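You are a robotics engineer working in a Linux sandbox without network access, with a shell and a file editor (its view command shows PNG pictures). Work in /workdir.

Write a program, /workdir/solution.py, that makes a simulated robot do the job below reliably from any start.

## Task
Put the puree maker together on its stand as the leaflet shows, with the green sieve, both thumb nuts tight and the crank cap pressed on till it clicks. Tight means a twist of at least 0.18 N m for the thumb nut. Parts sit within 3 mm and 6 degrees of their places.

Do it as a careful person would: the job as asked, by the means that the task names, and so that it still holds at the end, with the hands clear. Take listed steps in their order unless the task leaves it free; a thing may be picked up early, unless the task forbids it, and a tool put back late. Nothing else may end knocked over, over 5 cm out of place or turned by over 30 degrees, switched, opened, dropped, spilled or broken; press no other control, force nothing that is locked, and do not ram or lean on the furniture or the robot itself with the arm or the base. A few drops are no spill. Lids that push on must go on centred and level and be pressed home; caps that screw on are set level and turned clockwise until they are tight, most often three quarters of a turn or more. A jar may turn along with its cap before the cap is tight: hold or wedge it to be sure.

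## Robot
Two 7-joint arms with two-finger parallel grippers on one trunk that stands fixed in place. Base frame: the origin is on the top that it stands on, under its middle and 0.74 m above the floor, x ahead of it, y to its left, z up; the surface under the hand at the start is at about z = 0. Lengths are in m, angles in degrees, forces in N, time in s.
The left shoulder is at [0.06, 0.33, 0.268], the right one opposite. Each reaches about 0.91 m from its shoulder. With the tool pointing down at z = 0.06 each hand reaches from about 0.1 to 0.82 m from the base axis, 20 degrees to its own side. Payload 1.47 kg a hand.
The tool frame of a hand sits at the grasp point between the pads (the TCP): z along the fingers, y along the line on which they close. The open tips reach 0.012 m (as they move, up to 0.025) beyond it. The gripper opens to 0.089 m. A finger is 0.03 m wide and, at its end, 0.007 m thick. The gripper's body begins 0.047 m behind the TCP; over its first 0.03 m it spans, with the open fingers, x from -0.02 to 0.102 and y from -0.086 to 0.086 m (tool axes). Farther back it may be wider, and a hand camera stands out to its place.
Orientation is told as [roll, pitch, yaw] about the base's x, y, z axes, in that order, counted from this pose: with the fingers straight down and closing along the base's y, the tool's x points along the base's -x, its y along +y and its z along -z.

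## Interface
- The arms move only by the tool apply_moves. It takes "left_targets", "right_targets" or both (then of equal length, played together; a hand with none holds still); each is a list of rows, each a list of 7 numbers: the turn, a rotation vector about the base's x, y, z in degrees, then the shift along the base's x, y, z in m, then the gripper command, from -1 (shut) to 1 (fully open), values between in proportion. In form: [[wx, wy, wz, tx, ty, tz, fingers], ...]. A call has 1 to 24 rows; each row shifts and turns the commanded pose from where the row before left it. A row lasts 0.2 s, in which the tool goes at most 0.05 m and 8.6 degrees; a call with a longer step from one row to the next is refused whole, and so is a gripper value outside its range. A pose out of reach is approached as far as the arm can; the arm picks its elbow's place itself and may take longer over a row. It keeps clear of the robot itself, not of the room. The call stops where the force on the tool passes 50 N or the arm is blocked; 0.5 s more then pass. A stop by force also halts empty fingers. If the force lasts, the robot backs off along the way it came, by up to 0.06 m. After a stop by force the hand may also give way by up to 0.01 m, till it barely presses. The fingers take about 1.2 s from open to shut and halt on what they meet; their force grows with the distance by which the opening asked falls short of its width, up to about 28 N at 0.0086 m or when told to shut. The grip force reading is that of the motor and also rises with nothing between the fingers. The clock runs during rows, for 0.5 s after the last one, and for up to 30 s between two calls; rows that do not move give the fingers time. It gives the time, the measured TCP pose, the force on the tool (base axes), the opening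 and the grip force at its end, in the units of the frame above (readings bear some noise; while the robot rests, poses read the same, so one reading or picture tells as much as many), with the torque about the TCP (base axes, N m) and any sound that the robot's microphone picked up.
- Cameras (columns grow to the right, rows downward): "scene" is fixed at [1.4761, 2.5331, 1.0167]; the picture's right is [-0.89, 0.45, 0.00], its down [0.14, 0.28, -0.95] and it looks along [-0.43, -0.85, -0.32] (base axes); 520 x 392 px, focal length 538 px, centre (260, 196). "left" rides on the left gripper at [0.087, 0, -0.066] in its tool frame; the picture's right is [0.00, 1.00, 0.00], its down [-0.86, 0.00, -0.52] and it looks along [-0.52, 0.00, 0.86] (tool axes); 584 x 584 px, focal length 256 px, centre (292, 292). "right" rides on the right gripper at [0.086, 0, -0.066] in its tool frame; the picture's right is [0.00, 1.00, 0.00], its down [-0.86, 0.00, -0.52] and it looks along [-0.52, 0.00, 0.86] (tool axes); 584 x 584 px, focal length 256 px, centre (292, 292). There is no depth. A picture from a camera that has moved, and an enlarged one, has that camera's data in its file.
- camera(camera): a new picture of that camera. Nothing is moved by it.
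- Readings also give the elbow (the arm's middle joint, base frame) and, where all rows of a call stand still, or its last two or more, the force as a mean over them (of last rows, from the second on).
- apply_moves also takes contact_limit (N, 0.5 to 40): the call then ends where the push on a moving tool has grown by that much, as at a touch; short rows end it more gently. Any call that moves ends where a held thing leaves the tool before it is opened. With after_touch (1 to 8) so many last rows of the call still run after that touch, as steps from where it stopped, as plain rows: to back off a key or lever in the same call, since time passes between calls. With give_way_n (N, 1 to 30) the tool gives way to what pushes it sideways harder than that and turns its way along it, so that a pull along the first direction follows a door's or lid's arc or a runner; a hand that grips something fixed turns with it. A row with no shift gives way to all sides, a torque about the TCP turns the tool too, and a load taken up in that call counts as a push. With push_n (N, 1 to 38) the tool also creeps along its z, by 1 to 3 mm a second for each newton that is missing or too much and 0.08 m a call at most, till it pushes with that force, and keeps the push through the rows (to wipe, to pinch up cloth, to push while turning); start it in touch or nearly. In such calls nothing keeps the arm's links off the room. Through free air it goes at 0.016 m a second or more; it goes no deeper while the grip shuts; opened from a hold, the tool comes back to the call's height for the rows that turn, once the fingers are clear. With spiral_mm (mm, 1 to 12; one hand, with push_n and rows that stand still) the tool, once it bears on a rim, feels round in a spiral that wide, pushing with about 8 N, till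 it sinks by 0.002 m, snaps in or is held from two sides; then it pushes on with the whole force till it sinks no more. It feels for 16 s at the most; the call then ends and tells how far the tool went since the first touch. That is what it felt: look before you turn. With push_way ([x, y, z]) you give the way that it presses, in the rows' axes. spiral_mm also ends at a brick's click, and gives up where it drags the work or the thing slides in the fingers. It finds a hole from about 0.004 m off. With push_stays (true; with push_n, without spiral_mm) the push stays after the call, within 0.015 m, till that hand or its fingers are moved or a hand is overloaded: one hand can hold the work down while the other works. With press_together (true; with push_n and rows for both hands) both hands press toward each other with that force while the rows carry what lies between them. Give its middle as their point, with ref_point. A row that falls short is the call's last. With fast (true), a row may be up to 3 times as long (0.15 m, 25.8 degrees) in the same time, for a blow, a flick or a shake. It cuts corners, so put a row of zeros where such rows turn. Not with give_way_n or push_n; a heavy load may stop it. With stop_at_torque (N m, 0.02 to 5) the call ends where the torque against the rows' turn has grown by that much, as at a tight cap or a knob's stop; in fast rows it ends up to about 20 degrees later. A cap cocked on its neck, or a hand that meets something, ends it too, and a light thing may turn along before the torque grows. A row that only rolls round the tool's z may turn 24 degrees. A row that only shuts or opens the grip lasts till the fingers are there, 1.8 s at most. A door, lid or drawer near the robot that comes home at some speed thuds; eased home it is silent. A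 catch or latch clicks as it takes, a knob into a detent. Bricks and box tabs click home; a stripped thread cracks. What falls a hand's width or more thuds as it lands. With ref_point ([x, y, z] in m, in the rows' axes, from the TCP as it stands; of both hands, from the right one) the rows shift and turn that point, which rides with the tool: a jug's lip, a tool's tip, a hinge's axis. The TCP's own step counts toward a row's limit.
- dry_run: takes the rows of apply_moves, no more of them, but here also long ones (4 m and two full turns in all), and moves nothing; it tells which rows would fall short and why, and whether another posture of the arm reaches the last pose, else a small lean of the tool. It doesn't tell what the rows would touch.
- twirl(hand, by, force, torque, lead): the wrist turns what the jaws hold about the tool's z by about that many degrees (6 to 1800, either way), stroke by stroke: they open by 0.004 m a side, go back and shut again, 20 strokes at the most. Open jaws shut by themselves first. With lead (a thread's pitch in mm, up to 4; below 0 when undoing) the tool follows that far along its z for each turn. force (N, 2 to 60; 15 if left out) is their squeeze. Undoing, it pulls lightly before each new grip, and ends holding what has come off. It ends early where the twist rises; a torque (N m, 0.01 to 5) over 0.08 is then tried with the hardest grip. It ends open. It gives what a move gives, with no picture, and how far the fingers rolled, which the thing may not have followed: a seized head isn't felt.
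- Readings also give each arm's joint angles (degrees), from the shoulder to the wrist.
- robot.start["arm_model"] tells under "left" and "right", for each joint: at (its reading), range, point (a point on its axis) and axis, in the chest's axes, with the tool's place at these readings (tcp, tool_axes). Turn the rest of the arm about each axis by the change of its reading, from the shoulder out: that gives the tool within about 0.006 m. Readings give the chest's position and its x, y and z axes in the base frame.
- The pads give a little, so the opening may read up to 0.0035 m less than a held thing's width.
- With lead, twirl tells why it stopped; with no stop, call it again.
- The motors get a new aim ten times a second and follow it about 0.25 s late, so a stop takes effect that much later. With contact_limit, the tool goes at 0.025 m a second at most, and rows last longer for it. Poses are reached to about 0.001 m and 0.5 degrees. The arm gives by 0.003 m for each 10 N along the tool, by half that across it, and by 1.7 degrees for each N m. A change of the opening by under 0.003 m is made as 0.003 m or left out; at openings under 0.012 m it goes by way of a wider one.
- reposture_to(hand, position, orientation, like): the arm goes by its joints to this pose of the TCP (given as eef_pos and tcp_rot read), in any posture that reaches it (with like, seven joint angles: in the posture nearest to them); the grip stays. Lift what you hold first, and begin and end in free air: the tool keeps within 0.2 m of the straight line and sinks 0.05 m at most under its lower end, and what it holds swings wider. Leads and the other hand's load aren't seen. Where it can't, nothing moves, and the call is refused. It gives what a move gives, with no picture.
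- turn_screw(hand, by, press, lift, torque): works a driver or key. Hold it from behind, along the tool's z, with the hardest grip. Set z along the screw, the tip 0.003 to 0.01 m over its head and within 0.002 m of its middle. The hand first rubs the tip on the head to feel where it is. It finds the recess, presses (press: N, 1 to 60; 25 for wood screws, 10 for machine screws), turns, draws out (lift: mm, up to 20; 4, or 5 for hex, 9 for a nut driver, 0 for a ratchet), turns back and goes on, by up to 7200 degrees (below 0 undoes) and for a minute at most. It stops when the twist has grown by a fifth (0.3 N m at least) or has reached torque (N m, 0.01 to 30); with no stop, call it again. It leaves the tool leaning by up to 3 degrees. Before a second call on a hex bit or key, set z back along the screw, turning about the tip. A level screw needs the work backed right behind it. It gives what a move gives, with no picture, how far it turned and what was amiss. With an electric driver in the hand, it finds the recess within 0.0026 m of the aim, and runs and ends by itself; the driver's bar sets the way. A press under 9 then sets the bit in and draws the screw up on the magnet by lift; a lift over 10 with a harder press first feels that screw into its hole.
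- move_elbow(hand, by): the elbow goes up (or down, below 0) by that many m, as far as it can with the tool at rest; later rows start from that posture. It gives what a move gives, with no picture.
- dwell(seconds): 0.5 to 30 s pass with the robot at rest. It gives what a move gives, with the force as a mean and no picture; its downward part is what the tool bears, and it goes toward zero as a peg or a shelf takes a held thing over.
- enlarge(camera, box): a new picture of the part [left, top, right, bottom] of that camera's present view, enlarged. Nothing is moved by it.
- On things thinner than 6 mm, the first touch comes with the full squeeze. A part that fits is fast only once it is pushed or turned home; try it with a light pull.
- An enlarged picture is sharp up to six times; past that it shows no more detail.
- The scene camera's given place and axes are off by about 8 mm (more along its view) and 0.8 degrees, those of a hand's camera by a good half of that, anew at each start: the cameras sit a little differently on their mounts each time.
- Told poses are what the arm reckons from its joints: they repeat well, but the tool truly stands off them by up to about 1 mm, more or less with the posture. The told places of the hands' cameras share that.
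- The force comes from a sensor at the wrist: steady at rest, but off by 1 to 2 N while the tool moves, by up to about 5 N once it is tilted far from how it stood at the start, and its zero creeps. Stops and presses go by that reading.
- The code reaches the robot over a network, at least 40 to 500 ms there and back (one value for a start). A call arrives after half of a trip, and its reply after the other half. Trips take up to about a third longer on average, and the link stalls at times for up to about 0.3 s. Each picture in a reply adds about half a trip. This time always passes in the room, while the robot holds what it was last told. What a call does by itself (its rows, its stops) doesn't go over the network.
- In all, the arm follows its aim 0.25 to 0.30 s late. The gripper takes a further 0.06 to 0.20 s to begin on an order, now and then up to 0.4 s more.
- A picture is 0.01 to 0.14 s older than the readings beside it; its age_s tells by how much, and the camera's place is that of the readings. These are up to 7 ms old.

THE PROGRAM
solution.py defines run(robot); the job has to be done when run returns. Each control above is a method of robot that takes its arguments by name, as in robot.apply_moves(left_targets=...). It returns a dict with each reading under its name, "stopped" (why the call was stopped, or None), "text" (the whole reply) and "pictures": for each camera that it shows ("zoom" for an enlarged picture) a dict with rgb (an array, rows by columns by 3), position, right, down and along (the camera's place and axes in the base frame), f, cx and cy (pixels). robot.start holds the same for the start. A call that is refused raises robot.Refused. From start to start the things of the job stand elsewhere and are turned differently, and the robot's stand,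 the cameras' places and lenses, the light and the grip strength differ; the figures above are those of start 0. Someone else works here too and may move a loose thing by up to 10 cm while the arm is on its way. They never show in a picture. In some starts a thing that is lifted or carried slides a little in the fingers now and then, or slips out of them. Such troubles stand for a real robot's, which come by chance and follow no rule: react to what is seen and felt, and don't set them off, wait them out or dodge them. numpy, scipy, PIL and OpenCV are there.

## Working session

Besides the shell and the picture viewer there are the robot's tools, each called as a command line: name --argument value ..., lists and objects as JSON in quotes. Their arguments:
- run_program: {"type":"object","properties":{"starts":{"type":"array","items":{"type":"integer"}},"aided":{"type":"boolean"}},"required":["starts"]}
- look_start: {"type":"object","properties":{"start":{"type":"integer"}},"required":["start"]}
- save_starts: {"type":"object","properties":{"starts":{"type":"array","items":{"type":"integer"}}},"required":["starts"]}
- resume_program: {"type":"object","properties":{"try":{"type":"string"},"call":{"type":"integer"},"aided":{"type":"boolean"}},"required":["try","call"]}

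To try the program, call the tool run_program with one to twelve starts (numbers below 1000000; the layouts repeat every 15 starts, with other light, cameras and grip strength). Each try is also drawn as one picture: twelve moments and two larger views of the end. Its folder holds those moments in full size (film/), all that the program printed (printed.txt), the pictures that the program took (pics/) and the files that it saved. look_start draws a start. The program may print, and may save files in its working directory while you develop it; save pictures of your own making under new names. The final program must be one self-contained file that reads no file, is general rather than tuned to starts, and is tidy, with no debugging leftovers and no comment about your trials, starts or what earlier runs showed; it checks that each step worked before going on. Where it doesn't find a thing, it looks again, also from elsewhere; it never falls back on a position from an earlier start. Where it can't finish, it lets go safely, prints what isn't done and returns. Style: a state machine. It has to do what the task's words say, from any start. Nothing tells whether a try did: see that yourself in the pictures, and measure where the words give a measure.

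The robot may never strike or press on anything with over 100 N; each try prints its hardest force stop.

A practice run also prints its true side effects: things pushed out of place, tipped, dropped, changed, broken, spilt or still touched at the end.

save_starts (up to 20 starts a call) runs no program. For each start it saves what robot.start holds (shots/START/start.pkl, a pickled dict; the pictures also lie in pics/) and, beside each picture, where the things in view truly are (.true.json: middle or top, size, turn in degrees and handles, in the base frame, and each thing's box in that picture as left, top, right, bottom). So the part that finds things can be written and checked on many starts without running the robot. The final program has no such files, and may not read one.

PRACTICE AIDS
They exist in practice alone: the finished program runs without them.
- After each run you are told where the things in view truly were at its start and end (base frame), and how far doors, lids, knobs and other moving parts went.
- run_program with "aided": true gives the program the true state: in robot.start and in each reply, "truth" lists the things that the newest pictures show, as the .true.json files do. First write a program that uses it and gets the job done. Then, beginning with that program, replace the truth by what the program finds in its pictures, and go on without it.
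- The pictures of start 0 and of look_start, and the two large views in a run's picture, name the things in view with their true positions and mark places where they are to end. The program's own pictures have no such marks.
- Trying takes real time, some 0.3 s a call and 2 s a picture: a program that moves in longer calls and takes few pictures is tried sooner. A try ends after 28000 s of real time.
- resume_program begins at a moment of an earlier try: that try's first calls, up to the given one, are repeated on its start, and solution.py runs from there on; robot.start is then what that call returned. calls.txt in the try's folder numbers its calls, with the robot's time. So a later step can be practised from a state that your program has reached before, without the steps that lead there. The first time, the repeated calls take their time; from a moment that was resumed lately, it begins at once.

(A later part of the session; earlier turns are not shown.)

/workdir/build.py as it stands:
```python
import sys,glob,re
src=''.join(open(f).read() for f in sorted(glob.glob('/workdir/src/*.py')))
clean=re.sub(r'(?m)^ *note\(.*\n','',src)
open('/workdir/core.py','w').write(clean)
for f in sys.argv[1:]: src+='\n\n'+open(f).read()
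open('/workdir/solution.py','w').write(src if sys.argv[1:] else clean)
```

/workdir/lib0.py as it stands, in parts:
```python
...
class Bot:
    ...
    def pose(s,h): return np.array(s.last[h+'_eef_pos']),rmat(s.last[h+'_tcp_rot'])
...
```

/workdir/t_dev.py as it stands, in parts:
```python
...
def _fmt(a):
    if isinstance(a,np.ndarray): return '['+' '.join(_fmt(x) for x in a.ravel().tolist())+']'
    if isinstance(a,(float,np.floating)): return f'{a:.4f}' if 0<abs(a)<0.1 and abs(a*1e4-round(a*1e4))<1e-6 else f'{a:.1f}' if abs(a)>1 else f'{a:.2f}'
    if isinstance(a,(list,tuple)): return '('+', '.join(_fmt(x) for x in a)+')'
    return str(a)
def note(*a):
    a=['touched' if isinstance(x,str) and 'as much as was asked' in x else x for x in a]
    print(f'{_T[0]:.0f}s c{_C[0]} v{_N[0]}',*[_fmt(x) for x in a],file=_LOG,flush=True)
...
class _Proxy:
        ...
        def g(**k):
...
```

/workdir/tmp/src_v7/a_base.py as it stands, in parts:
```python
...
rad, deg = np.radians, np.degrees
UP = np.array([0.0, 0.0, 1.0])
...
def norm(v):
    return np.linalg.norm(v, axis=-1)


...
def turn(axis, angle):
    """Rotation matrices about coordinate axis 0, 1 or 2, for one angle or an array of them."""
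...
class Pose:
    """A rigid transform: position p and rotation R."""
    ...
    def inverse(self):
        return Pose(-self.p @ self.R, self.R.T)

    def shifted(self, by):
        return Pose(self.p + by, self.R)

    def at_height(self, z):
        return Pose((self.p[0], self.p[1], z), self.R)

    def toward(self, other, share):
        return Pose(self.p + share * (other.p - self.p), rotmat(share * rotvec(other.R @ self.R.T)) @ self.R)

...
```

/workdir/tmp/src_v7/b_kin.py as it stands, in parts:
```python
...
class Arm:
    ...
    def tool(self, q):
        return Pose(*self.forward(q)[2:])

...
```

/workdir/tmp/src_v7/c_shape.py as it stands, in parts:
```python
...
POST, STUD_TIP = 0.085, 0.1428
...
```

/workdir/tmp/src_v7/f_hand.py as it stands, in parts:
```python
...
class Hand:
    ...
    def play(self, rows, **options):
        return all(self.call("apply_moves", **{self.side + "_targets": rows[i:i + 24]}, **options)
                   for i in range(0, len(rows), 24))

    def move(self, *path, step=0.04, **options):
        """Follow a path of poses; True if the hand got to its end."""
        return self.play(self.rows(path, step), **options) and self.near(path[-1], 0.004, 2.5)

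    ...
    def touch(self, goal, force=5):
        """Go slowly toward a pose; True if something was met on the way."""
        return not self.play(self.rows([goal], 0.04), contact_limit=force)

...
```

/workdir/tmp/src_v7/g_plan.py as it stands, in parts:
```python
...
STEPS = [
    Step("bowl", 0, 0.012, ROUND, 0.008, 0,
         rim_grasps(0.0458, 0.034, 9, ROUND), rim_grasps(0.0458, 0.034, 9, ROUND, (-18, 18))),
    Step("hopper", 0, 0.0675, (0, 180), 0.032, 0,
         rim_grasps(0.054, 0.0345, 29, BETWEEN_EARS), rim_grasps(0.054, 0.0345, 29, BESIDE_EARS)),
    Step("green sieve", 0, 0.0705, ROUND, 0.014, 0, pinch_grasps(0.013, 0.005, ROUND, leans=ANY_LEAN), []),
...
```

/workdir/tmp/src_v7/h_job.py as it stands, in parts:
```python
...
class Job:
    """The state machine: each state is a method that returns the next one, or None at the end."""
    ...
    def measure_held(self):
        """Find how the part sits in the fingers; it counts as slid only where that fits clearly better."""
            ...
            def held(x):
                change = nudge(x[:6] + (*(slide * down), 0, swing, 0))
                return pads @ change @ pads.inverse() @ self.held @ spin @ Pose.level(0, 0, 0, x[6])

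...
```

```bash
cd /workdir && cat > t_track.py <<'E'
early_steps=lambda *a:[]
def _seat3(j):
    h=j.hand; j.measure_held(); rng=np.random.default_rng(1)
    goal=j.plan.goal.shifted((j.entry+.03)*UP); tool=goal@j.held.inverse(); ears=np.array([(-POST,0,.044),(POST,0,.044)])
    def err(): e=(goal.inverse()@h.pose@j.held)(ears)-ears; return e[:,:2]*1e3
    def down(d,**k): h.play([[0,0,0,0,0,-d,h.grip]],**k)
    def half(g,k):
        m=h.pose.toward(g,k).at_height(g.p[2]); h.move(m)
    for rep in range(3):
        a=rng.uniform(0,7); far=Pose(tool.p+(.05*np.cos(a),.05*np.sin(a),.02),turn(2,rad(rng.uniform(-15,15)))@tool.R)
        for S in range(4):
            h.move(far); h.move(tool.shifted(.012*UP),step=.03); out=[err()]
            if S==0:
                h.move(tool.shifted(.01*UP)); out.append(err()); h.touch(h.pose.toward(tool.shifted(-.035*UP),.22))
            if S==1:
                for z in(.009,.006,.003): h.move(tool.shifted(z*UP)); out.append(err())
                down(.003,contact_limit=5)
            if S==2:
                for z in(.009,.006,.003): half(tool.shifted(z*UP),.6); out.append(err())
                down(.003,contact_limit=5)
            if S==3:
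                down(.003); out.append(err()); down(.003); out.append(err()); down(.003); out.append(err()); down(.003,contact_limit=5)
            out.append(err()); note('TRACK',S,' '.join(f'{norm(e).max():.1f}' for e in out),'|',' '.join(_fmt(e.round(1)) for e in (out[0],out[1],out[-1])))
    j.held=None; j.todo.clear()
Job.seat=_seat3
_init=Job.__init__
def _init2(j,r): _init(j,r); j.todo=[STEPS[1]]
Job.__init__=_init2
E
python3 build.py t_dev.py t_track.py
```

```text
(no output)
```

run_program --starts '[7,9,10,13]'

```text
start 7: the program ran to its end; ended at 226 s after 134 calls; force stops 0; side effects: fm hopper is still touched; picture: runs/022_start7/film.png
truly, at the start (base frame, m): puree bowl middle [0.018, -0.194, 0.026], turned -23.0 degrees; puree hopper middle [0.24, -0.024, 0.025], turned 57.0 degrees; fine sieve middle [0.105, 0.05, 0.009], turned 44.0 degrees; puree paddle middle [0.225, -0.414, 0.044], turned -24.0 degrees; bridge bar middle [0.59, -0.508, 0.008], turned -60.0 degrees; puree crank middle [0.302, -0.472, 0.02], turned -129.0 degrees; thumb nut middle [0.243, -0.267, 0.009], turned 132.0 degrees; thumb nut middle [0.373, -0.348, 0.009], turned -179.0 degrees; crank cap middle [0.426, -0.229, 0.01], turned 89.0 degrees; leaflet middle [0.609, -0.03, 0.133], turned -42.0 degrees
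truly, at the end (base frame, m): puree bowl middle [0.018, -0.194, 0.026], turned -23.0 degrees; puree hopper middle [0.103, -0.792, 0.363], turned -90.0 degrees; fine sieve middle [0.105, 0.05, 0.009], turned 44.0 degrees; puree paddle middle [0.225, -0.414, 0.044], turned -24.0 degrees; bridge bar middle [0.59, -0.508, 0.008], turned -60.0 degrees; puree crank middle [0.302, -0.472, 0.02], turned -129.0 degrees; thumb nut middle [0.243, -0.267, 0.009], turned 132.0 degrees; thumb nut middle [0.373, -0.348, 0.009], turned -179.0 degrees; crank cap middle [0.426, -0.229, 0.01], turned 89.0 degrees
The puree maker is assembled.

start 9: the program ran to its end; ended at 181 s after 135 calls; force stops 0; side effects: fm hopper is still touched; picture: runs/022_start9/film.png
truly, at the start (base frame, m): puree bowl middle [0.271, 0.357, 0.026], turned -111.0 degrees; puree hopper middle [0.52, 0.219, 0.025], turned -134.0 degrees; fine sieve middle [0.43, 0.538, 0.009], turned 97.0 degrees; puree paddle middle [0.206, -0.066, 0.044], turned -91.0 degrees; bridge bar middle [0.342, -0.072, 0.008], turned 58.0 degrees; puree crank middle [0.177, 0.228, 0.02], turned 57.0 degrees; thumb nut middle [0.15, 0.129, 0.009], turned -106.0 degrees; thumb nut middle [0.371, 0.105, 0.009], turned 117.0 degrees; crank cap middle [0.116, -0.202, 0.01], turned 38.0 degrees; leaflet middle [0.595, -0.032, 0.133], turned -134.0 degrees
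truly, at the end (base frame, m): puree bowl middle [0.271, 0.357, 0.026], turned -111.0 degrees; puree hopper middle [0.104, -0.795, 0.364], turned 105.0 degrees; fine sieve middle [0.43, 0.538, 0.009], turned 97.0 degrees; puree paddle middle [0.206, -0.066, 0.044], turned -91.0 degrees; bridge bar middle [0.342, -0.072, 0.008], turned 58.0 degrees; puree crank middle [0.177, 0.228, 0.02], turned 57.0 degrees; thumb nut middle [0.15, 0.129, 0.009], turned -106.0 degrees; thumb nut middle [0.371, 0.105, 0.009], turned 117.0 degrees; crank cap middle [0.116, -0.202, 0.01], turned 38.0 degrees
The puree maker is assembled.

start 10: the program ran to its end; ended at 221 s after 135 calls; force stops 0; side effects: fm hopper is still touched; picture: runs/022_start10/film.png
truly, at the start (base frame, m): puree bowl middle [0.281, 0.401, 0.026], turned 26.0 degrees; puree hopper middle [0.517, 0.293, 0.025], turned -24.0 degrees; fine sieve middle [0.603, 0.534, 0.009], turned 86.0 degrees; puree paddle middle [0.177, 0.114, 0.045], turned -31.0 degrees; bridge bar middle [0.167, -0.182, 0.008], turned -13.0 degrees; puree crank middle [0.384, 0.035, 0.02], turned 77.0 degrees; thumb nut middle [0.347, 0.101, 0.009], turned 102.0 degrees; crank cap middle [0.232, -0.035, 0.01], turned 179.0 degrees; leaflet middle [0.607, -0.016, 0.133], turned -130.0 degrees
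truly, at the end (base frame, m): puree bowl middle [0.281, 0.401, 0.026], turned 26.0 degrees; puree hopper middle [0.104, -0.802, 0.354], turned -100.0 degrees; fine sieve middle [0.603, 0.534, 0.009], turned 86.0 degrees; puree paddle middle [0.177, 0.114, 0.045], turned -31.0 degrees; bridge bar middle [0.167, -0.182, 0.008], turned -13.0 degrees; puree crank middle [0.384, 0.035, 0.02], turned 77.0 degrees; thumb nut middle [0.347, 0.101, 0.009], turned 102.0 degrees; thumb nut middle [0.087, -0.066, 0.009], turned 85.0 degrees; crank cap middle [0.232, -0.035, 0.01], turned 179.0 degrees
The puree maker is assembled.

start 13: the program ran to its end; ended at 194 s after 130 calls; force stops 0; side effects: none; picture: runs/022_start13/film.png
truly, at the start (base frame, m): puree bowl middle [0.093, 0.167, 0.026], turned 174.0 degrees; puree hopper middle [0.353, 0.301, 0.025], turned -87.0 degrees; fine sieve middle [0.213, 0.404, 0.009], turned 91.0 degrees; puree paddle middle [0.312, -0.139, 0.044], turned 149.0 degrees; bridge bar middle [0.179, -0.118, 0.008], turned 80.0 degrees; puree crank middle [0.396, 0.124, 0.02], turned -33.0 degrees; thumb nut middle [0.077, -0.087, 0.009], turned -70.0 degrees; thumb nut middle [0.46, -0.139, 0.009], turned -78.0 degrees; crank cap middle [0.394, -0.303, 0.01], turned 91.0 degrees; leaflet middle [0.572, 0.185, 0.133], turned -89.0 degrees; coarse sieve middle [0.32, 0.515, 0.009], turned -90.0 degrees
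truly, at the end (base frame, m): puree bowl middle [0.093, 0.167, 0.026], turned 174.0 degrees; puree hopper middle [0.219, 0.118, 0.043], turned -53.0 degrees; fine sieve middle [0.213, 0.404, 0.009], turned 91.0 degrees; puree paddle middle [0.312, -0.139, 0.044], turned 149.0 degrees; bridge bar middle [0.179, -0.118, 0.008], turned 80.0 degrees; puree crank middle [0.396, 0.124, 0.02], turned -33.0 degrees; thumb nut middle [0.077, -0.087, 0.009], turned -70.0 degrees; thumb nut middle [0.46, -0.139, 0.009], turned -78.0 degrees; crank cap middle [0.394, -0.303, 0.01], turned 91.0 degrees
The puree maker is assembled.
```

```bash
cd /workdir && for s in 7 9 10 13; do echo == $s; grep -E 'HOPPER|left the tool' runs/022_start$s/log.txt | cut -d' ' -f4- | cut -c1-110; grep TRACK runs/022_start$s/log.txt | cut -d' ' -f5- | sort -s -k1,1 | sed 's/0 / /g; s/0\]/]/g'; done
```

```text
== 7
HOPPER right cost 0.92  0 [36 6 0 143 37 49 -50] [24 8 13 125 -6 76 -95] ()
 0.8 0.9 0.8 | [-0.6 -0.6 -0.6 -0.4] [0.7 0.1 0.7 0.6] [0.4 0.2 0.4 0.7]
 1.1 1.3 0.4 | [-0.8 0.6 -0.8 0.8] [0.2 -1.3 0.2 -0.5] [-0.1 -0.4 -0.1 0.1]
 0.5 0.6 0.3 | [-0.4 0.1 -0.4 0.3] [0.1 -0.6 0.1 -0.4] [0.0 -0.2 0.0 -0.3]
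1 0.5 0.8 0.8 0.9 0.6 | [0.1 -0.5 0.1 -0.3] [-0.1 -0.8 -0.1 -0.3] [0.2 0.6 0.2 -0.4]
1 0.8 1.1 0.7 0.7 1. | [0.6 0.0 0.6 0.5] [-1.0 -0.6 -1.0 0.2] [-0.4 0.1 -0.4 0.9]
1 0.3 0.7 0.7 0.5 0.4 | [-0.1 -0.2 -0.1 0.3] [0.1 0.7 0.1 -0.3] [-0.2 -0.3 -0.2 0.1]
2 1.3 1.2 1.1 0.4 0.5 | [-0.2 -0.3 -0.2 -1.3] [0.3 1.2 0.3 0.2] [0.3 -0.3 0.3 0.2]
2 0.9 1. 1. 0.9 0.7 | [-0.3 0.6 -0.3 0.8] [-0.3 -0.9 -0.3 -0.5] [-0.4 -0.6 -0.4 -0.2]
2 0.8 1.5 1.1 0.8 0.5 | [-0.3 -0.0 -0.3 -0.7] [-0.9 0.4 -0.9 1.2] [-0.3 0.3 -0.3 -0.4]
3 0.6 0.9 0.7 1.3 1.1 | [-0.2 -0.6 -0.2 -0.4] [-0.4 -0.8 -0.4 -0.3] [-0.4 -1.0 -0.4 -0.5]
3 0.8 0.7 0.7 0.7 0.9 | [-0.7 0.4 -0.7 -0.3] [-0.5 -0.0 -0.5 -0.4] [-0.7 -0.2 -0.7 -0.6]
3 0.7 0.7 0.7 0.7 0.6 | [0.2 0.7 0.2 -0.0] [0.2 0.6 0.2 -0.1] [0.2 0.6 0.2 -0.2]
== 9
HOPPER right cost 1.1  0 [21 58 26 67 8 55 0] [1 26 53 121 13 33 10] ()
 0.5 0.3 0.8 | [-0.2 -0.2 -0.2 -0.4] [-0.3 0.1 -0.3 -0.1] [-0.2 0.7 -0.2 0.7]
 1.2 0.8 0.7 | [-1.0 0.2 -1.0 0.6] [-0.5 -0.6 -0.5 0.0] [0.0 -0.7 0.0 -0.0]
 0.4 0.6 0.2 | [-0.3 0.2 -0.3 -0.0] [0.5 -0.1 0.5 -0.3] [0.2 0.1 0.2 -0.1]
1 0.6 0.4 1. 0.1 0.4 | [0.4 -0.2 0.4 -0.4] [-0.2 0.2 -0.2 0.3] [-0.3 0.2 -0.3 0.2]
1 1. 1.6 1. 0.8 0.5 | [-0.8 0.3 -0.8 0.7] [1.3 -0.1 1.3 -0.9] [0.1 -0.2 0.1 0.5]
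1 0.7 0.7 1. 0.7 0.9 | [-0.4 0.6 -0.4 0.1] [0.3 -0.3 0.3 0.6] [0.7 -0.1 0.7 0.5]
2 0.8 0.5 1.4 0.4 0.7 | [0.6 -0.5 0.6 -0.4] [-0.2 -0.4 -0.2 -0.4] [-0.5 0.3 -0.6 0.4]
2 1.2 1.4 0.8 0.5 0.5 | [-1.0 -0.7 -1.0 -0.1] [-0.3 0.2 -0.3 1.4] [0.0 -0.3 0.0 -0.5]
2 1.2 0.7 0.9 0.4 0.7 | [-0.1 0.6 -0.1 1.2] [-0.5 -0.5 -0.5 -0.1] [-0.4 -0.6 -0.4 -0.2]
3 1.5 0.8 0.7 0.6 0.6 | [1.4 0.2 1.4 0.3] [0.3 0.6 0.3 0.7] [0.4 0.4 0.4 0.5]
3 0.7 1.1 0.6 0.9 0.9 | [-0.7 -0.2 -0.7 0.2] [-0.5 0.6 -0.5 1.0] [-0.4 0.4 -0.4 0.7]
3 1.5 1.3 1.2 1. 0.9 | [-1.4 0.4 -1.4 0.2] [-1.0 0.8 -1.0 0.3] [-0.3 0.8 -0.3 0.3]
== 10
HOPPER right cost 0.71  0 [31 48 23 90 2 21 50] [20 36 35 96 10 59 -15] ()
 0.5 0.4 0.2 | [-0.1 -0.5 -0.1 -0.2] [-0.0 -0.4 -0.0 -0.1] [-0.2 -0.1 -0.2 0.2]
 0.5 0.5 0.2 | [0.5 0.2 0.5 0.2] [-0.2 0.5 -0.2 0.1] [-0.1 -0.2 -0.1 -0.2]
 1.3 1.2 0.8 | [0.3 -1.2 0.3 -1.2] [-0.1 1.2 -0.2 1.1] [0.7 0.5 0.7 0.4]
1 1.8 1. 0.8 1.1 0.5 | [1.1 -1.4 1.1 -0.5] [-0.8 0.7 -0.8 0.0] [0.1 -0.3 0.1 0.5]
1 1.1 0.9 0.6 0.9 0.9 | [1.0 -0.4 1.0 -0.2] [-0.8 0.2 -0.8 0.4] [-0.3 0.1 -0.3 -0.8]
1 0.8 1. 0.5 0.5 0.3 | [0.4 0.8 0.4 0.7] [-0.6 -0.7 -0.6 -0.8] [-0.3 -0.1 -0.3 -0.2]
2 1.7 0.3 0.8 0.6 0.5 | [0.1 -1.3 0.1 -1.7] [-0.2 0.0 -0.2 -0.3] [0.1 -0.4 0.1 -0.5]
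2 0.6 0.6 0.5 0.4 0.2 | [0.2 -0.2 0.2 -0.6] [0.0 -0.5 0.0 -0.6] [-0.1 0.2 -0.1 0.1]
2 0.7 0.4 1. 0.7 0.5 | [-0.1 0.7 -0.1 0.0] [-0.2 0.3 -0.2 -0.4] [-0.3 -0.1 -0.3 -0.4]
3 0.2 0.6 0.8 0.8 0.5 | [-0.1 -0.1 -0.2 0.1] [-0.2 0.0 -0.2 0.6] [-0.4 -0.2 -0.4 0.4]
3 1.5 1.2 1. 1. 1. | [0.3 -1.1 0.3 -1.5] [0.4 -1.0 0.4 -1.1] [0.1 -1.0 0.1 -1.0]
3 1.1 0.8 0.9 0.9 1.2 | [0.2 -0.4 0.2 -1.1] [0.1 -0.2 0.1 -0.8] [0.4 -0.5 0.4 -1.1]
== 13
HOPPER left cost 0.49  0 [-17 18 9 124 -1 67 -85] [-4 5 -35 129 -9 73 -110] ()
   * apply_moves stopped in row 2 (left hand): the held thing left the tool; the commanded pose is now the mea
 0.7 0.7 0.4 | [0.3 0.1 0.3 -0.6] [-0.4 -0.5 -0.4 0.6] [0.1 0.1 0.1 -0.3]
 0.8 1.2 1.2 | [-0.5 -0.7 -0.5 0.4] [1.1 0.5 1.1 -0.3] [1.2 0.0 1.2 -0.4]
 0.8 1. 0.4 | [-0.2 -0.4 -0.2 -0.8] [-0.3 1.0 -0.3 0.6] [-0.1 0.4 -0.1 0.3]
1 0.6 1.2 0.9 0.8 0.6 | [0.0 -0.5 0.0 -0.6] [-0.2 1.0 -0.2 1.2] [0.0 0.4 0.0 0.6]
1 1.3 0.6 1. 0.7 0.5 | [1.0 0.7 1.0 0.9] [-0.2 -0.6 -0.2 -0.5] [-0.1 0.3 -0.1 0.5]
1 1. 0.7 0.4 0.2 1.1 | [0.9 0.4 0.9 -0.0] [0.5 0.5 0.5 0.1] [-0.3 1.1 -0.3 1.0]
2 0.5 1.1 0.6 0.3 0.4 | [0.1 -0.5 0.1 0.3] [-0.5 -0.1 -0.5 0.9] [0.3 0.1 0.3 -0.3]
2 0.4 0.5 0.5 0.8 0.5 | [0.3 0.4 0.3 0.2] [-0.3 -0.4 -0.3 0.1] [-0.0 0.5 -0.0 -0.5]
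2 1.2 0.7 0.6 0.9 1.1 | [1.1 -0.3 1.1 -0.5] [0.4 0.6 0.4 0.2] [0.6 0.9 0.6 0.5]
3 0.7 0.7 1.1 1.1 1.1 | [-0.5 -0.5 -0.5 -0.3] [-0.3 -0.6 -0.3 -0.1] [-0.6 -0.9 -0.6 -0.5]
3 1.8 1.3 1.1 1. 1.1 | [1.0 1.5 1.0 0.2] [0.5 1.2 0.5 0.4] [0.6 0.9 0.6 0.1]
3 0.8 1.8 1.4 1.5 1.7 | [0.4 0.7 0.4 0.0] [1.4 1.0 1.4 0.3] [1.4 0.8 1.4 0.1]
```

```bash
cd /workdir && ls && wc -l src/*.py
```

```text
build.py
c1.py
c2.py
core.py
dev.py
dims.py
dl.py
dl.sh
ed.py
g1.py
g2.py
g3.py
g4.py
kin.py
kin2.py
lg.sh
lib0.py
log.txt
mont.py
o1.py
o10.py
o11.py
o12.py
o13.py
o14.py
o15.py
o16.py
o17.py
o18.py
o19.py
o2.py
o20.py
o21.py
o22.py
o23.py
o24.py
o25.py
o3.py
o4.py
o5.py
o6.py
o7.py
o8.py
o9.py
off.py
pics
runs
rv.py
shots
show_truth.py
sm.py
solution.py
src
start0
t_dev.py
t_drop.py
t_miss.py
t_probe.py
t_slip.py
t_survey.py
t_track.py
t_twist.py
tmp
v1.py
v2.py
   97 src/a_base.py
   92 src/b_kin.py
  189 src/c_shape.py
  201 src/d_view.py
  160 src/e_scene.py
  129 src/f_hand.py
  306 src/g_plan.py
  476 src/h_job.py
 1650 total
```

```bash
cd /workdir && cat src/h_job.py
```

```text
# ---------------------------------------------------------------- the job

IN_HAND = (0.0007, 0.0005, 0.0004, 0.006, 0.012, 0.008, 0.03)
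SLID = (0.0008, 0.0005, 0.0015, 0.008, 0.03, 0.01, 0.03)
ON_STAND = (0.002, 0.002, 0.001, 0.01, 0.01, 0.05)
FINE = (0.004, 0.002, 0.001, 0.0005)
LEAST_QUALITY = {PADDLE: 0.3, BAR: 0.4}  # On the stand, other parts hide or match many of their edges.
LOOKOUTS = list(product((0.2, 0.45), (-0.45, -0.15, 0.15, 0.45), (0, 180)))
NUT_TORQUE, THREAD_PITCH_MM, CAP_FORCE = 0.3, 1.25, 30
MOST_TRIES = 24


class Trouble(Exception):
    """A step cannot be finished."""


class Job:
    """The state machine: each state is a method that returns the next one, or None at the end."""

    def __init__(self, robot):
        self.robot, self.hands = robot, []
        self.hands += [Hand(robot, side, self.hands) for side in SIDES]
        self.scene = Scene([hand.arm.shoulder[:2] for hand in self.hands])
        self.todo = list(STEPS)
        self.hand = self.hands[1]
        self.views, self.set_aside = [], []
        self.plan = self.held = None
        self.tries = self.doubts = 0

    def run(self):
        state = self.survey
        try:
            while state:
                state = state()
        except (Trouble, self.robot.Refused) as trouble:
            print(trouble)
            if self.held:
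                self.let_go()
        self.park(self.hand)
        missing = [step.name for step in self.todo if step.yaws]
        print("Not done: " + ", ".join(missing) + "." if missing else "The puree maker is assembled.")

    @property
    def step(self):
        return self.todo[0]

    @property
    def thing(self):
        return self.scene[self.step.name]

    def count_try(self, what):
        self.tries += 1
        if self.tries > MOST_TRIES:
            raise Trouble(f"Too many tries at the {what}.")

    # Getting about

    def rise(self, hand):
        """Bring a hand high above the table, sideways too if the other arm is in the way."""
        if hand.pose.p[2] < ALOFT - 0.01:
            shifts = np.concatenate([[0 * UP], *(disc(radius, 0.0, sides=8) for radius in (0.05, 0.1))])
            goals = [aloft(hand, hand.pose).shifted(shift) for shift in shifts]
            hand.move(next(filter(hand.can_follow, goals), goals[0]))

    def park(self, hand):
        self.rise(hand)
        return hand.reposture(PARKED[hand.side])

    def travel(self, hand, q):
        """Bring a hand to a posture high above the table, with the other one out of the way."""
        if self.hand is not hand:
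            self.park(self.hand)
        self.hand = hand
        self.rise(hand)
        return hand.reposture(q) or self.park(hand) and hand.reposture(q)

    def lookouts(self, near):
        """Views of the table from all over it, those close to a point first."""
        for x, y, yaw in sorted(LOOKOUTS, key=lambda spot: norm(spot[:2] - near[:2])):
            q, _, hand = min(((*posture_for(hand, tool_at((x, y, ALOFT), rad(yaw))), hand) for hand in self.hands),
                             key=lambda choice: choice[1] + (choice[2] is not self.hand))
            if q is not None and self.travel(hand, q):
                yield hand.look()

    def let_go(self):
        """Lower a held part till it bears on something, open the fingers and draw back."""
        if self.held:
            lowest = (self.hand.pose @ self.held)(self.thing.shape.corners)[:, 2].min()
            self.hand.touch(self.hand.pose.shifted(-(lowest + 0.002) * UP))
        self.open_up()

    def open_up(self):
        self.held = None
        self.hand.set_opening(self.plan.grasp.opening)
        self.hand.move(backed(self.hand.pose, BACK_OFF))

    # Measuring

    @property
    def gripping(self):
        return abs(self.hand.width - self.plan.grasp.width) < 0.003

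    def measure(self, guess, *options):
        """The part's pose near a guess and the quality of that fit, from a close look."""
        shape = self.thing.shape
        return locate(shape, [self.hand.look(guess(shape.cloud))], guess, *options)

    def measure_held(self):
        """Find how the part sits in the fingers; it counts as slid only where that fits clearly better."""
        hand, shape = self.hand, self.thing.shape
        view = hand.look((hand.pose @ self.held)(shape.cloud))
        frame, pads = view.camera.inverse() @ hand.pose, Pose((0, 0, 0.015))
        down = unit(-hand.pose.R[2] * (1, 0, 1))

        def attempt(spread, slide, swing, spin):
            def held(x):
                change = nudge(x[:6] + (*(slide * down), 0, swing, 0))
                return pads @ change @ pads.inverse() @ self.held @ spin @ Pose.level(0, 0, 0, x[6])

            x, quality = fit(shape, [view], lambda x, _: frame @ held(x), spread, FINE)
            return quality - 4 * abs(slide + x[2]) - 0.2 * abs(swing + x[4]), held(x)

        found = [(0.35, self.held)] + [attempt(IN_HAND, 0, 0, spin) for spin in shape.spins]
        if max(score for score, _ in found) < 0.7:
            swings = rad([0, -7, 7, -14, 14] if shape in (BAR, CRANK) else [0])
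            starts = product(np.arange(0, 0.016, 0.003), swings, shape.spins)
            found += [(score - 0.12, held) for score, held in (attempt(SLID, *start) for start in starts)]
        score, held = max(found, key=lambda item: item[0])
        note("  held", hand.width, score, (held.p - self.held.p) * 1000, deg(rotvec(held.R @ self.held.R.T)), len(found))
        self.held = held

    # States: getting to know the table

    def survey(self):
        """Look over the table with both hands and find the stand and the leaflet."""
        scene, self.views = self.scene, []
        self.count_try("stand")
        for hand in self.hands:
            hand.grip = 1.0
            hand.move(hand.pose.at_height(0.42))
        for hand in self.hands:
            views = [hand.look() for way in (60, 5, -50)
                     if self.travel(hand, rad([way * SIDES[hand.side], -55, 0, 133, 0, 71, 0]))]
            hand.balance(views)
            self.views += views
        more = self.lookouts(np.array([0.3, 0]))
        while not scene.find_stand(self.views):
            self.views.append(next(more, None))
            if self.views[-1] is None:
                raise Trouble("The stand and its leaflet were not found.")
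        return self.calibrate

    def calibrate(self):
        """Fit each camera's mount, and the stand as that arm sees it, from views all round."""
        scene, stand = self.scene, self.scene.stand
        for hand in self.hands[::-1]:
            out = stand.pose.p - hand.arm.shoulder
            poses = [tool_at(stand.pose.p + z * UP, np.arctan2(out[1], out[0]) + np.pi + rad(way))
                     for way, z in ((-120, 0.34), (-120, 0.3), (-40, 0.21), (40, 0.3), (120, 0.21))]
            q, _ = posture_for(hand, poses[0])
            if q is None or not self.travel(hand, q):
                return self.survey
            views = []
            for pose in poses[1:]:
                hand.move(pose)
                views.append(hand.look(stand.pose(STAND.cloud), 0.02))
            guess = scene.search(stand, views[:1], [views[0].open_table()], stand.pose.p, 0.03) or stand.pose
            guess = Pose.level(*guess.p[:2], 0, stand.pose.yaw + wrap(guess.yaw - stand.pose.yaw, np.pi))
            x, quality = fit(
                STAND, views, lambda x, view: (view.told @ nudge(x)).inverse() @ guess @ Pose.level(*x[6:8], 0, x[8]),
                [0.004] * 3 + [0.008] * 3 + [0.01, 0.01, 0.03], (0.016, 0.012, 0.008, 0.004, 0.002, 0.001, 0.001))
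            note("cal", hand.side, x[:6] * 1000, (guess @ Pose.level(*x[6:8], 0, x[8])).p * 1000, deg(guess.yaw + x[8]), quality)
            if quality < 0.55:
                return self.survey
            hand.mount, hand.stand = nudge(x), guess @ Pose.level(*x[6:8], 0, x[8])
            stand.pose = hand.stand
        scene.update(self.views)
        self.todo[:0], self.tries = early_steps(scene, self.hands), 0
        note("missing", [t.name for t in scene.things if t.pose is None], "early", [s.name for s in self.todo if not s.yaws])
        return self.approach

    def search(self):
        """Look for the part anew, from above where the hand is and then from other places."""
        self.thing.pose = self.thing.rest = None
        self.rise(self.hand)
        for view in chain([self.hand.look()], self.lookouts(self.hand.pose.p)):
            self.scene.update([view])
            note("  search", self.thing.pose and self.thing.pose.p)
            if self.thing.pose:
                return self.examine
        raise Trouble(f"The {self.step.name} was not found.")

    def examine(self):
        """Look closely from several sides to tell which way up the part lies, or that it is something else."""
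        thing, shape = self.thing, self.thing.shape
        self.count_try(thing.name)
        views = [hand.look(thing.cloud, 0.035) for hand, q in viewpoints(thing, self.scene, self.hands)
                 if self.travel(hand, q)]
        if not views:
            raise Trouble(f"The {thing.name} lies out of reach.")
        score, pose, rest = match(shape, shape.rests, views, [view.open_table() for view in views],
                                  thing.middle, 0.025, shape.cell / 2)
        note("  EXAMINE", len(views), score, rest.tip, rest.roll, pose.p, deg(pose.yaw))
        if score < 0.55:
            thing.false_spots.append(thing.cloud)
            return self.search
        thing.pose, thing.rest = pose, rest
        if not rest.tip:
            refined, quality = locate(shape, views, pose)
            thing.pose = refined if quality > 0.4 else pose
        return self.approach

    # States: fetching a part

    def approach(self):
        """Go to above the part and look whether it and its neighbours still lie as planned for."""
        self.count_try(self.step.name)
        if self.thing.pose is None:
            return self.search
        plan = Planner(self.step, self.scene, self.hands).best()
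        if plan is None:
            return self.make_room
        self.plan, hand = plan, plan.hand
        if not (hand is self.hand and abs(hand.q - plan.stage).max() < rad(12) or self.travel(hand, plan.stage)):
            return self.shun(plan.pick)
        hand.set_opening(plan.grasp.opening)
        note(self.step.name.upper(), hand.side, "cost", plan.cost, "FALLEN", deg(plan.goal.tilt), deg(plan.pick).round().astype(int), deg(plan.place).round().astype(int)) if self.thing.rest.tip else None
        if self.thing.rest.tip:
            return self.turn_up
        moved = self.scene.update([hand.look()])
        note(self.step.name.upper(), hand.side, "cost", plan.cost, "aside" * plan.aside, int(plan.grasp.cost * 10), deg(plan.pick).round().astype(int), deg(plan.place).round().astype(int), ["MOVED " + t.name for t in moved])
        return self.approach if moved else self.rehearse

    def make_room(self):
        """No grasp fits the part: first set aside a neighbour, each at most once, else look at it again."""
        def gap(step):
            other = self.scene[step.name]
            if other is self.thing or other.pose is None or other.mounted or other in self.set_aside:
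                return np.inf
            return norm(other.cloud - self.thing.middle).min()

        for step in sorted(STEPS, key=gap):
            aside = replace(step, yaws=())
            if gap(step) < 0.1 and Planner(aside, self.scene, self.hands).best():
                note("  ROOM", step.name, gap(step))
                self.set_aside.append(self.scene[step.name])
                self.todo.insert(0, aside)
                return self.approach
        return self.search if self.step.yaws else self.next_step

    def shun(self, posture):
        """Try again, if possible in another way."""
        note("  shun", "pick" if posture is self.plan.pick else "place")
        self.plan.hand.shunned.append(posture)
        return self.approach

    def route(self, start, held, lead=()):
        """A way for the held part to above its goal that the arm can follow, and leave again; else None."""
        hand, plan = self.hand, self.plan
        down = plan.goal @ held.inverse()
        end, out = down.shifted((self.entry + 0.012) * UP), backed(down, BACK_OFF)
        paths = carry_paths(plan, start, end, held, self.thing.shape, self.scene.obstacles(but=self.thing))
        return next((path for path in paths if hand.can_follow(*lead, *path, down, out, aloft(hand, out))), None)

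    def rehearse(self):
        """Make sure that the arm can go the whole way before it takes the part."""
        plan = self.plan
        tool = self.thing.pose @ plan.grasp.tool
        lead = backed(tool, HOVER), tool, tool.shifted(LIFT * UP)
        if not self.hand.can_follow(*lead, tool.shifted(0.1 * UP)):
            return self.shun(plan.pick)
        return self.grasp if self.route(lead[-1], plan.grasp.tool.inverse(), lead) else self.shun(plan.place)

    def descend(self, tool):
        """Go down round a part, feeling for anything in the way; True if the hand got there."""
        hand = self.hand
        if any(hand.touch(backed(tool, distance)) for distance in (0.01, 0.0)) or not hand.near(tool, 0.003, 2):
            note("  blocked", tool.inverse()(hand.pose.p) * 1000, deg(rotvec(hand.pose.R @ tool.R.T)), hand.force)
            hand.shunned.append(self.plan.pick)
            return False
        return True

    def turn_up(self):
        """Take a fallen part, turn it high above the table, set it down, and see how it lies then."""
        hand, plan = self.hand, self.plan
        tool, goal = self.thing.pose @ plan.grasp.tool, plan.goal @ plan.grasp.tool
        over, cost = posture_for(hand, aloft(hand, goal).shifted(0.04 * UP), plan.place)
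        if cost > 20:
            return self.shun(plan.place)
        if not (hand.can_follow(backed(tool, HOVER), tool, aloft(hand, tool)) and hand.move(backed(tool, HOVER))):
            return self.shun(plan.pick)
        if self.descend(tool):
            hand.set_opening(0)
            note("  TURN", hand.width)
        if self.gripping:
            self.held = plan.grasp.tool.inverse()
            for q, down in ((over, goal), (plan.stage, tool)):
                if (self.travel(hand, q) and hand.can_follow(down, backed(down, BACK_OFF))
                        and hand.move(down.shifted(0.1 * UP)) and hand.move(down.shifted(LIFT * UP), step=0.02)):
                    break
                hand.shunned.append(plan.place)
        self.let_go()
        return self.search

    def grasp(self):
        """Measure the part from close by, go down round it and close the fingers."""
        hand, thing, plan = self.hand, self.thing, self.plan
        tool = thing.pose @ plan.grasp.tool
        if not hand.move(backed(tool, HOVER)):
            return self.shun(plan.pick)
        pose, quality = self.measure(thing.pose)
        note("  hover", (pose.p - thing.pose.p)[:2] * 1000, deg(wrap(pose.yaw - thing.pose.yaw)), quality)
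        if quality < 0.4:
            self.doubts += 1
            return self.shun(plan.pick) if self.doubts % 2 else self.search
        thing.pose, tool = pose, pose @ plan.grasp.tool
        if self.descend(tool):
            found, quality = self.measure(pose, PLANAR, FINE)
            note("  down", (found.p - pose.p)[:2] * 1000, deg(wrap(found.yaw - pose.yaw)), quality)
            if quality > 0.35 and norm(found.p - pose.p) < 0.004:
                off_centre = tool.R[:, 1] * ((hand.pose.p - tool.p) @ tool.R[:, 1])
                self.held = hand.pose.inverse() @ pose.shifted(off_centre)
                hand.set_opening(0)
                if self.gripping:
                    return self.lift
                note("  missed", hand.width)
        self.open_up()
        return self.approach

    def lift(self):
        """Lift the part and see that it has come along."""
        self.hand.move(self.hand.pose.shifted(LIFT * UP), step=0.02)
        return self.carry if self.gripping else self.lost

    def carry(self):
        """Bring the part to above its goal."""
        hand, plan = self.hand, self.plan
        self.measure_held()
        path = self.route(hand.pose, self.held)
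        if path:
            hand.move(*path, step=0.03)
        note("  carried", path and hand.near(path[-1], 0.004, 2.5), path and (path[0] @ self.held).p[2], deg(hand.q - plan.place).round().astype(int))
        if not self.gripping:
            return self.lost
        return self.seat if path and hand.near(path[-1], 0.01, 5) else self.put_back

    def put_back(self):
        """Bring the part back to where it lay, to take it anew."""
        plan = self.plan
        note("  put back")
        if plan.goal is self.thing.pose:
            raise Trouble(f"The {self.step.name} cannot be brought back.")
        plan.hand.shunned.append(plan.place)
        self.plan = replace(plan, goal=self.thing.pose, aside=True, pick=self.hand.q, place=plan.pick)
        return self.carry

    def lost(self):
        """The part has left the fingers: feel for it at its place if it was right above that, else look for it."""
        hand, plan = self.hand, self.plan
        print(f"The {self.step.name} slipped out of the fingers.")
        note("  LOST", hand.pose.p, hand.width)
        self.held = None
        hand.set_opening(plan.grasp.opening)
        above = norm((hand.pose.p - (plan.goal @ plan.grasp.tool).p)[:2]) < 0.01
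        return self.retake if above and not plan.aside else self.search

    def retake(self):
        """Draw out a part that lies loose at its place, to put it on afresh."""
        hand, plan = self.hand, self.plan
        self.count_try(self.step.name)
        tool = plan.goal.shifted(self.step.rest * UP) @ plan.grasp.tool
        if hand.move(backed(tool, BACK_OFF)):
            hand.touch(tool)
            hand.set_opening(0)
        note("  RETAKE", tool.inverse()(hand.pose.p) * 1000, hand.width)
        if not self.gripping:
            self.open_up()
            return self.search
        self.held = plan.grasp.tool.inverse()
        hand.move(hand.pose.shifted((self.entry + 0.012) * UP), step=0.01)
        return self.put_back if self.gripping else self.lost

    # States: putting it on

    @property
    def entry(self):
        return 0.004 if self.plan.aside else self.step.entry

    def seat(self):
        """Lower the part onto its place, feeling round for the way in where it bears too soon."""
        hand, plan, step = self.hand, self.plan, self.step
        rest, top = 0 if plan.aside else step.rest, hand.pose
        for _ in range(3):
            self.measure_held()
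            tool = plan.goal @ self.held.inverse()
            hand.move(tool.shifted((self.entry + 0.01) * UP), step=0.02)
            hand.sound = None
            hand.touch(tool.shifted((rest - 0.003) * UP))
            note("  touch", (hand.pose.p - tool.p - rest * UP) * 1000, hand.force)
            if not self.gripping:
                return self.lost
            if plan.aside:
                return self.release
            if hand.pose.p[2] - tool.p[2] - rest > 0.002:
                hand.stay(4, push_n=10, spiral_mm=3, push_way=[0, 0, -1])
                hand.touch(hand.pose.at_height(min(hand.pose.p[2], tool.p[2] + rest - 0.003)))
                note("  SPIRAL", (hand.pose.p - tool.p - rest * UP) * 1000, hand.force)
            if hand.pose.p[2] - tool.p[2] - rest < 0.003:
                return {NUT: self.tighten, CAP: self.press}.get(self.thing.shape, self.release)
            hand.move(hand.pose.at_height(tool.p[2] + self.entry), top, step=0.01)
        return self.put_back if self.gripping else self.lost

    def tighten(self):
        """Run the thumb nut down its stud until the twist is reached."""
        hand = self.hand
        self.held = None
        for _ in range(7):
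            hand.call("twirl", hand=hand.side, by=1800, force=15, torque=NUT_TORQUE, lead=THREAD_PITCH_MM)
            note("  twirl", (hand.pose.p - (self.plan.goal @ self.plan.grasp.tool).p) * 1000, deg(hand.q[6]), hand.width, hand.force)
            if "rose to the torque" in (hand.reply["stopped"] or ""):
                return self.release
            if hand.width < 0.015:
                return self.lost
        self.open_up()
        raise Trouble(f"The {self.step.name} does not get tight.")

    def press(self):
        """Press the cap on till it clicks."""
        hand = self.hand
        tool = self.plan.goal @ self.held.inverse()
        hand.stay(12, push_n=CAP_FORCE, push_way=[0, 0, -1])
        note("  press", (hand.pose.p - tool.p) * 1000, hand.force)
        hand.move(hand.pose.shifted(0.0003 * max(hand.force[2], 0) * UP))
        if hand.sound:
            return self.release
        hand.move(hand.pose.at_height(tool.p[2] + self.entry + 0.012), step=0.01)
        self.count_try(self.step.name)
        return self.seat if self.gripping else self.lost

    def release(self):
        """Let go, draw back and check that the part sits where it should, from further sides if need be."""
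        hand, plan, thing = self.hand, self.plan, self.thing
        self.open_up()
        if plan.aside:
            found, quality = self.measure(plan.goal)
            thing.pose = found if quality > 0.4 else plan.goal
            return self.approach if self.step.yaws else self.next_step
        views = []
        for spin in rad([0, 70, -70]):
            pose = Pose(hand.pose.p, turn(2, spin) @ (plan.goal @ plan.grasp.tool).R)
            if spin and not (hand.can_follow(pose) and hand.move(pose)):
                continue
            views.append(hand.look(plan.goal(thing.shape.cloud)))
            found, quality = locate(thing.shape, views, plan.goal, ON_STAND, FINE)
            note("  check", plan.goal.inverse()(found.p) * 1000, deg(rotvec(plan.goal.R.T @ found.R)), quality)
            if quality > LEAST_QUALITY.get(thing.shape, 0.5) and norm(found.p - plan.goal.p) < 0.004:
                thing.pose, thing.mounted = plan.goal, True
                return self.next_step
        if thing.shape in (NUT, CAP):
            raise Trouble(f"The {self.step.name} is fast, but not seen in its place.")
        return self.retake

    def next_step(self):
        self.todo.pop(0)
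        self.tries = self.doubts = 0
        for hand in self.hands:
            hand.shunned.clear()
        if not self.todo:
            return None
        return self.examine if self.thing.rest.tip else self.approach


def run(robot):
    Job(robot).run()
```

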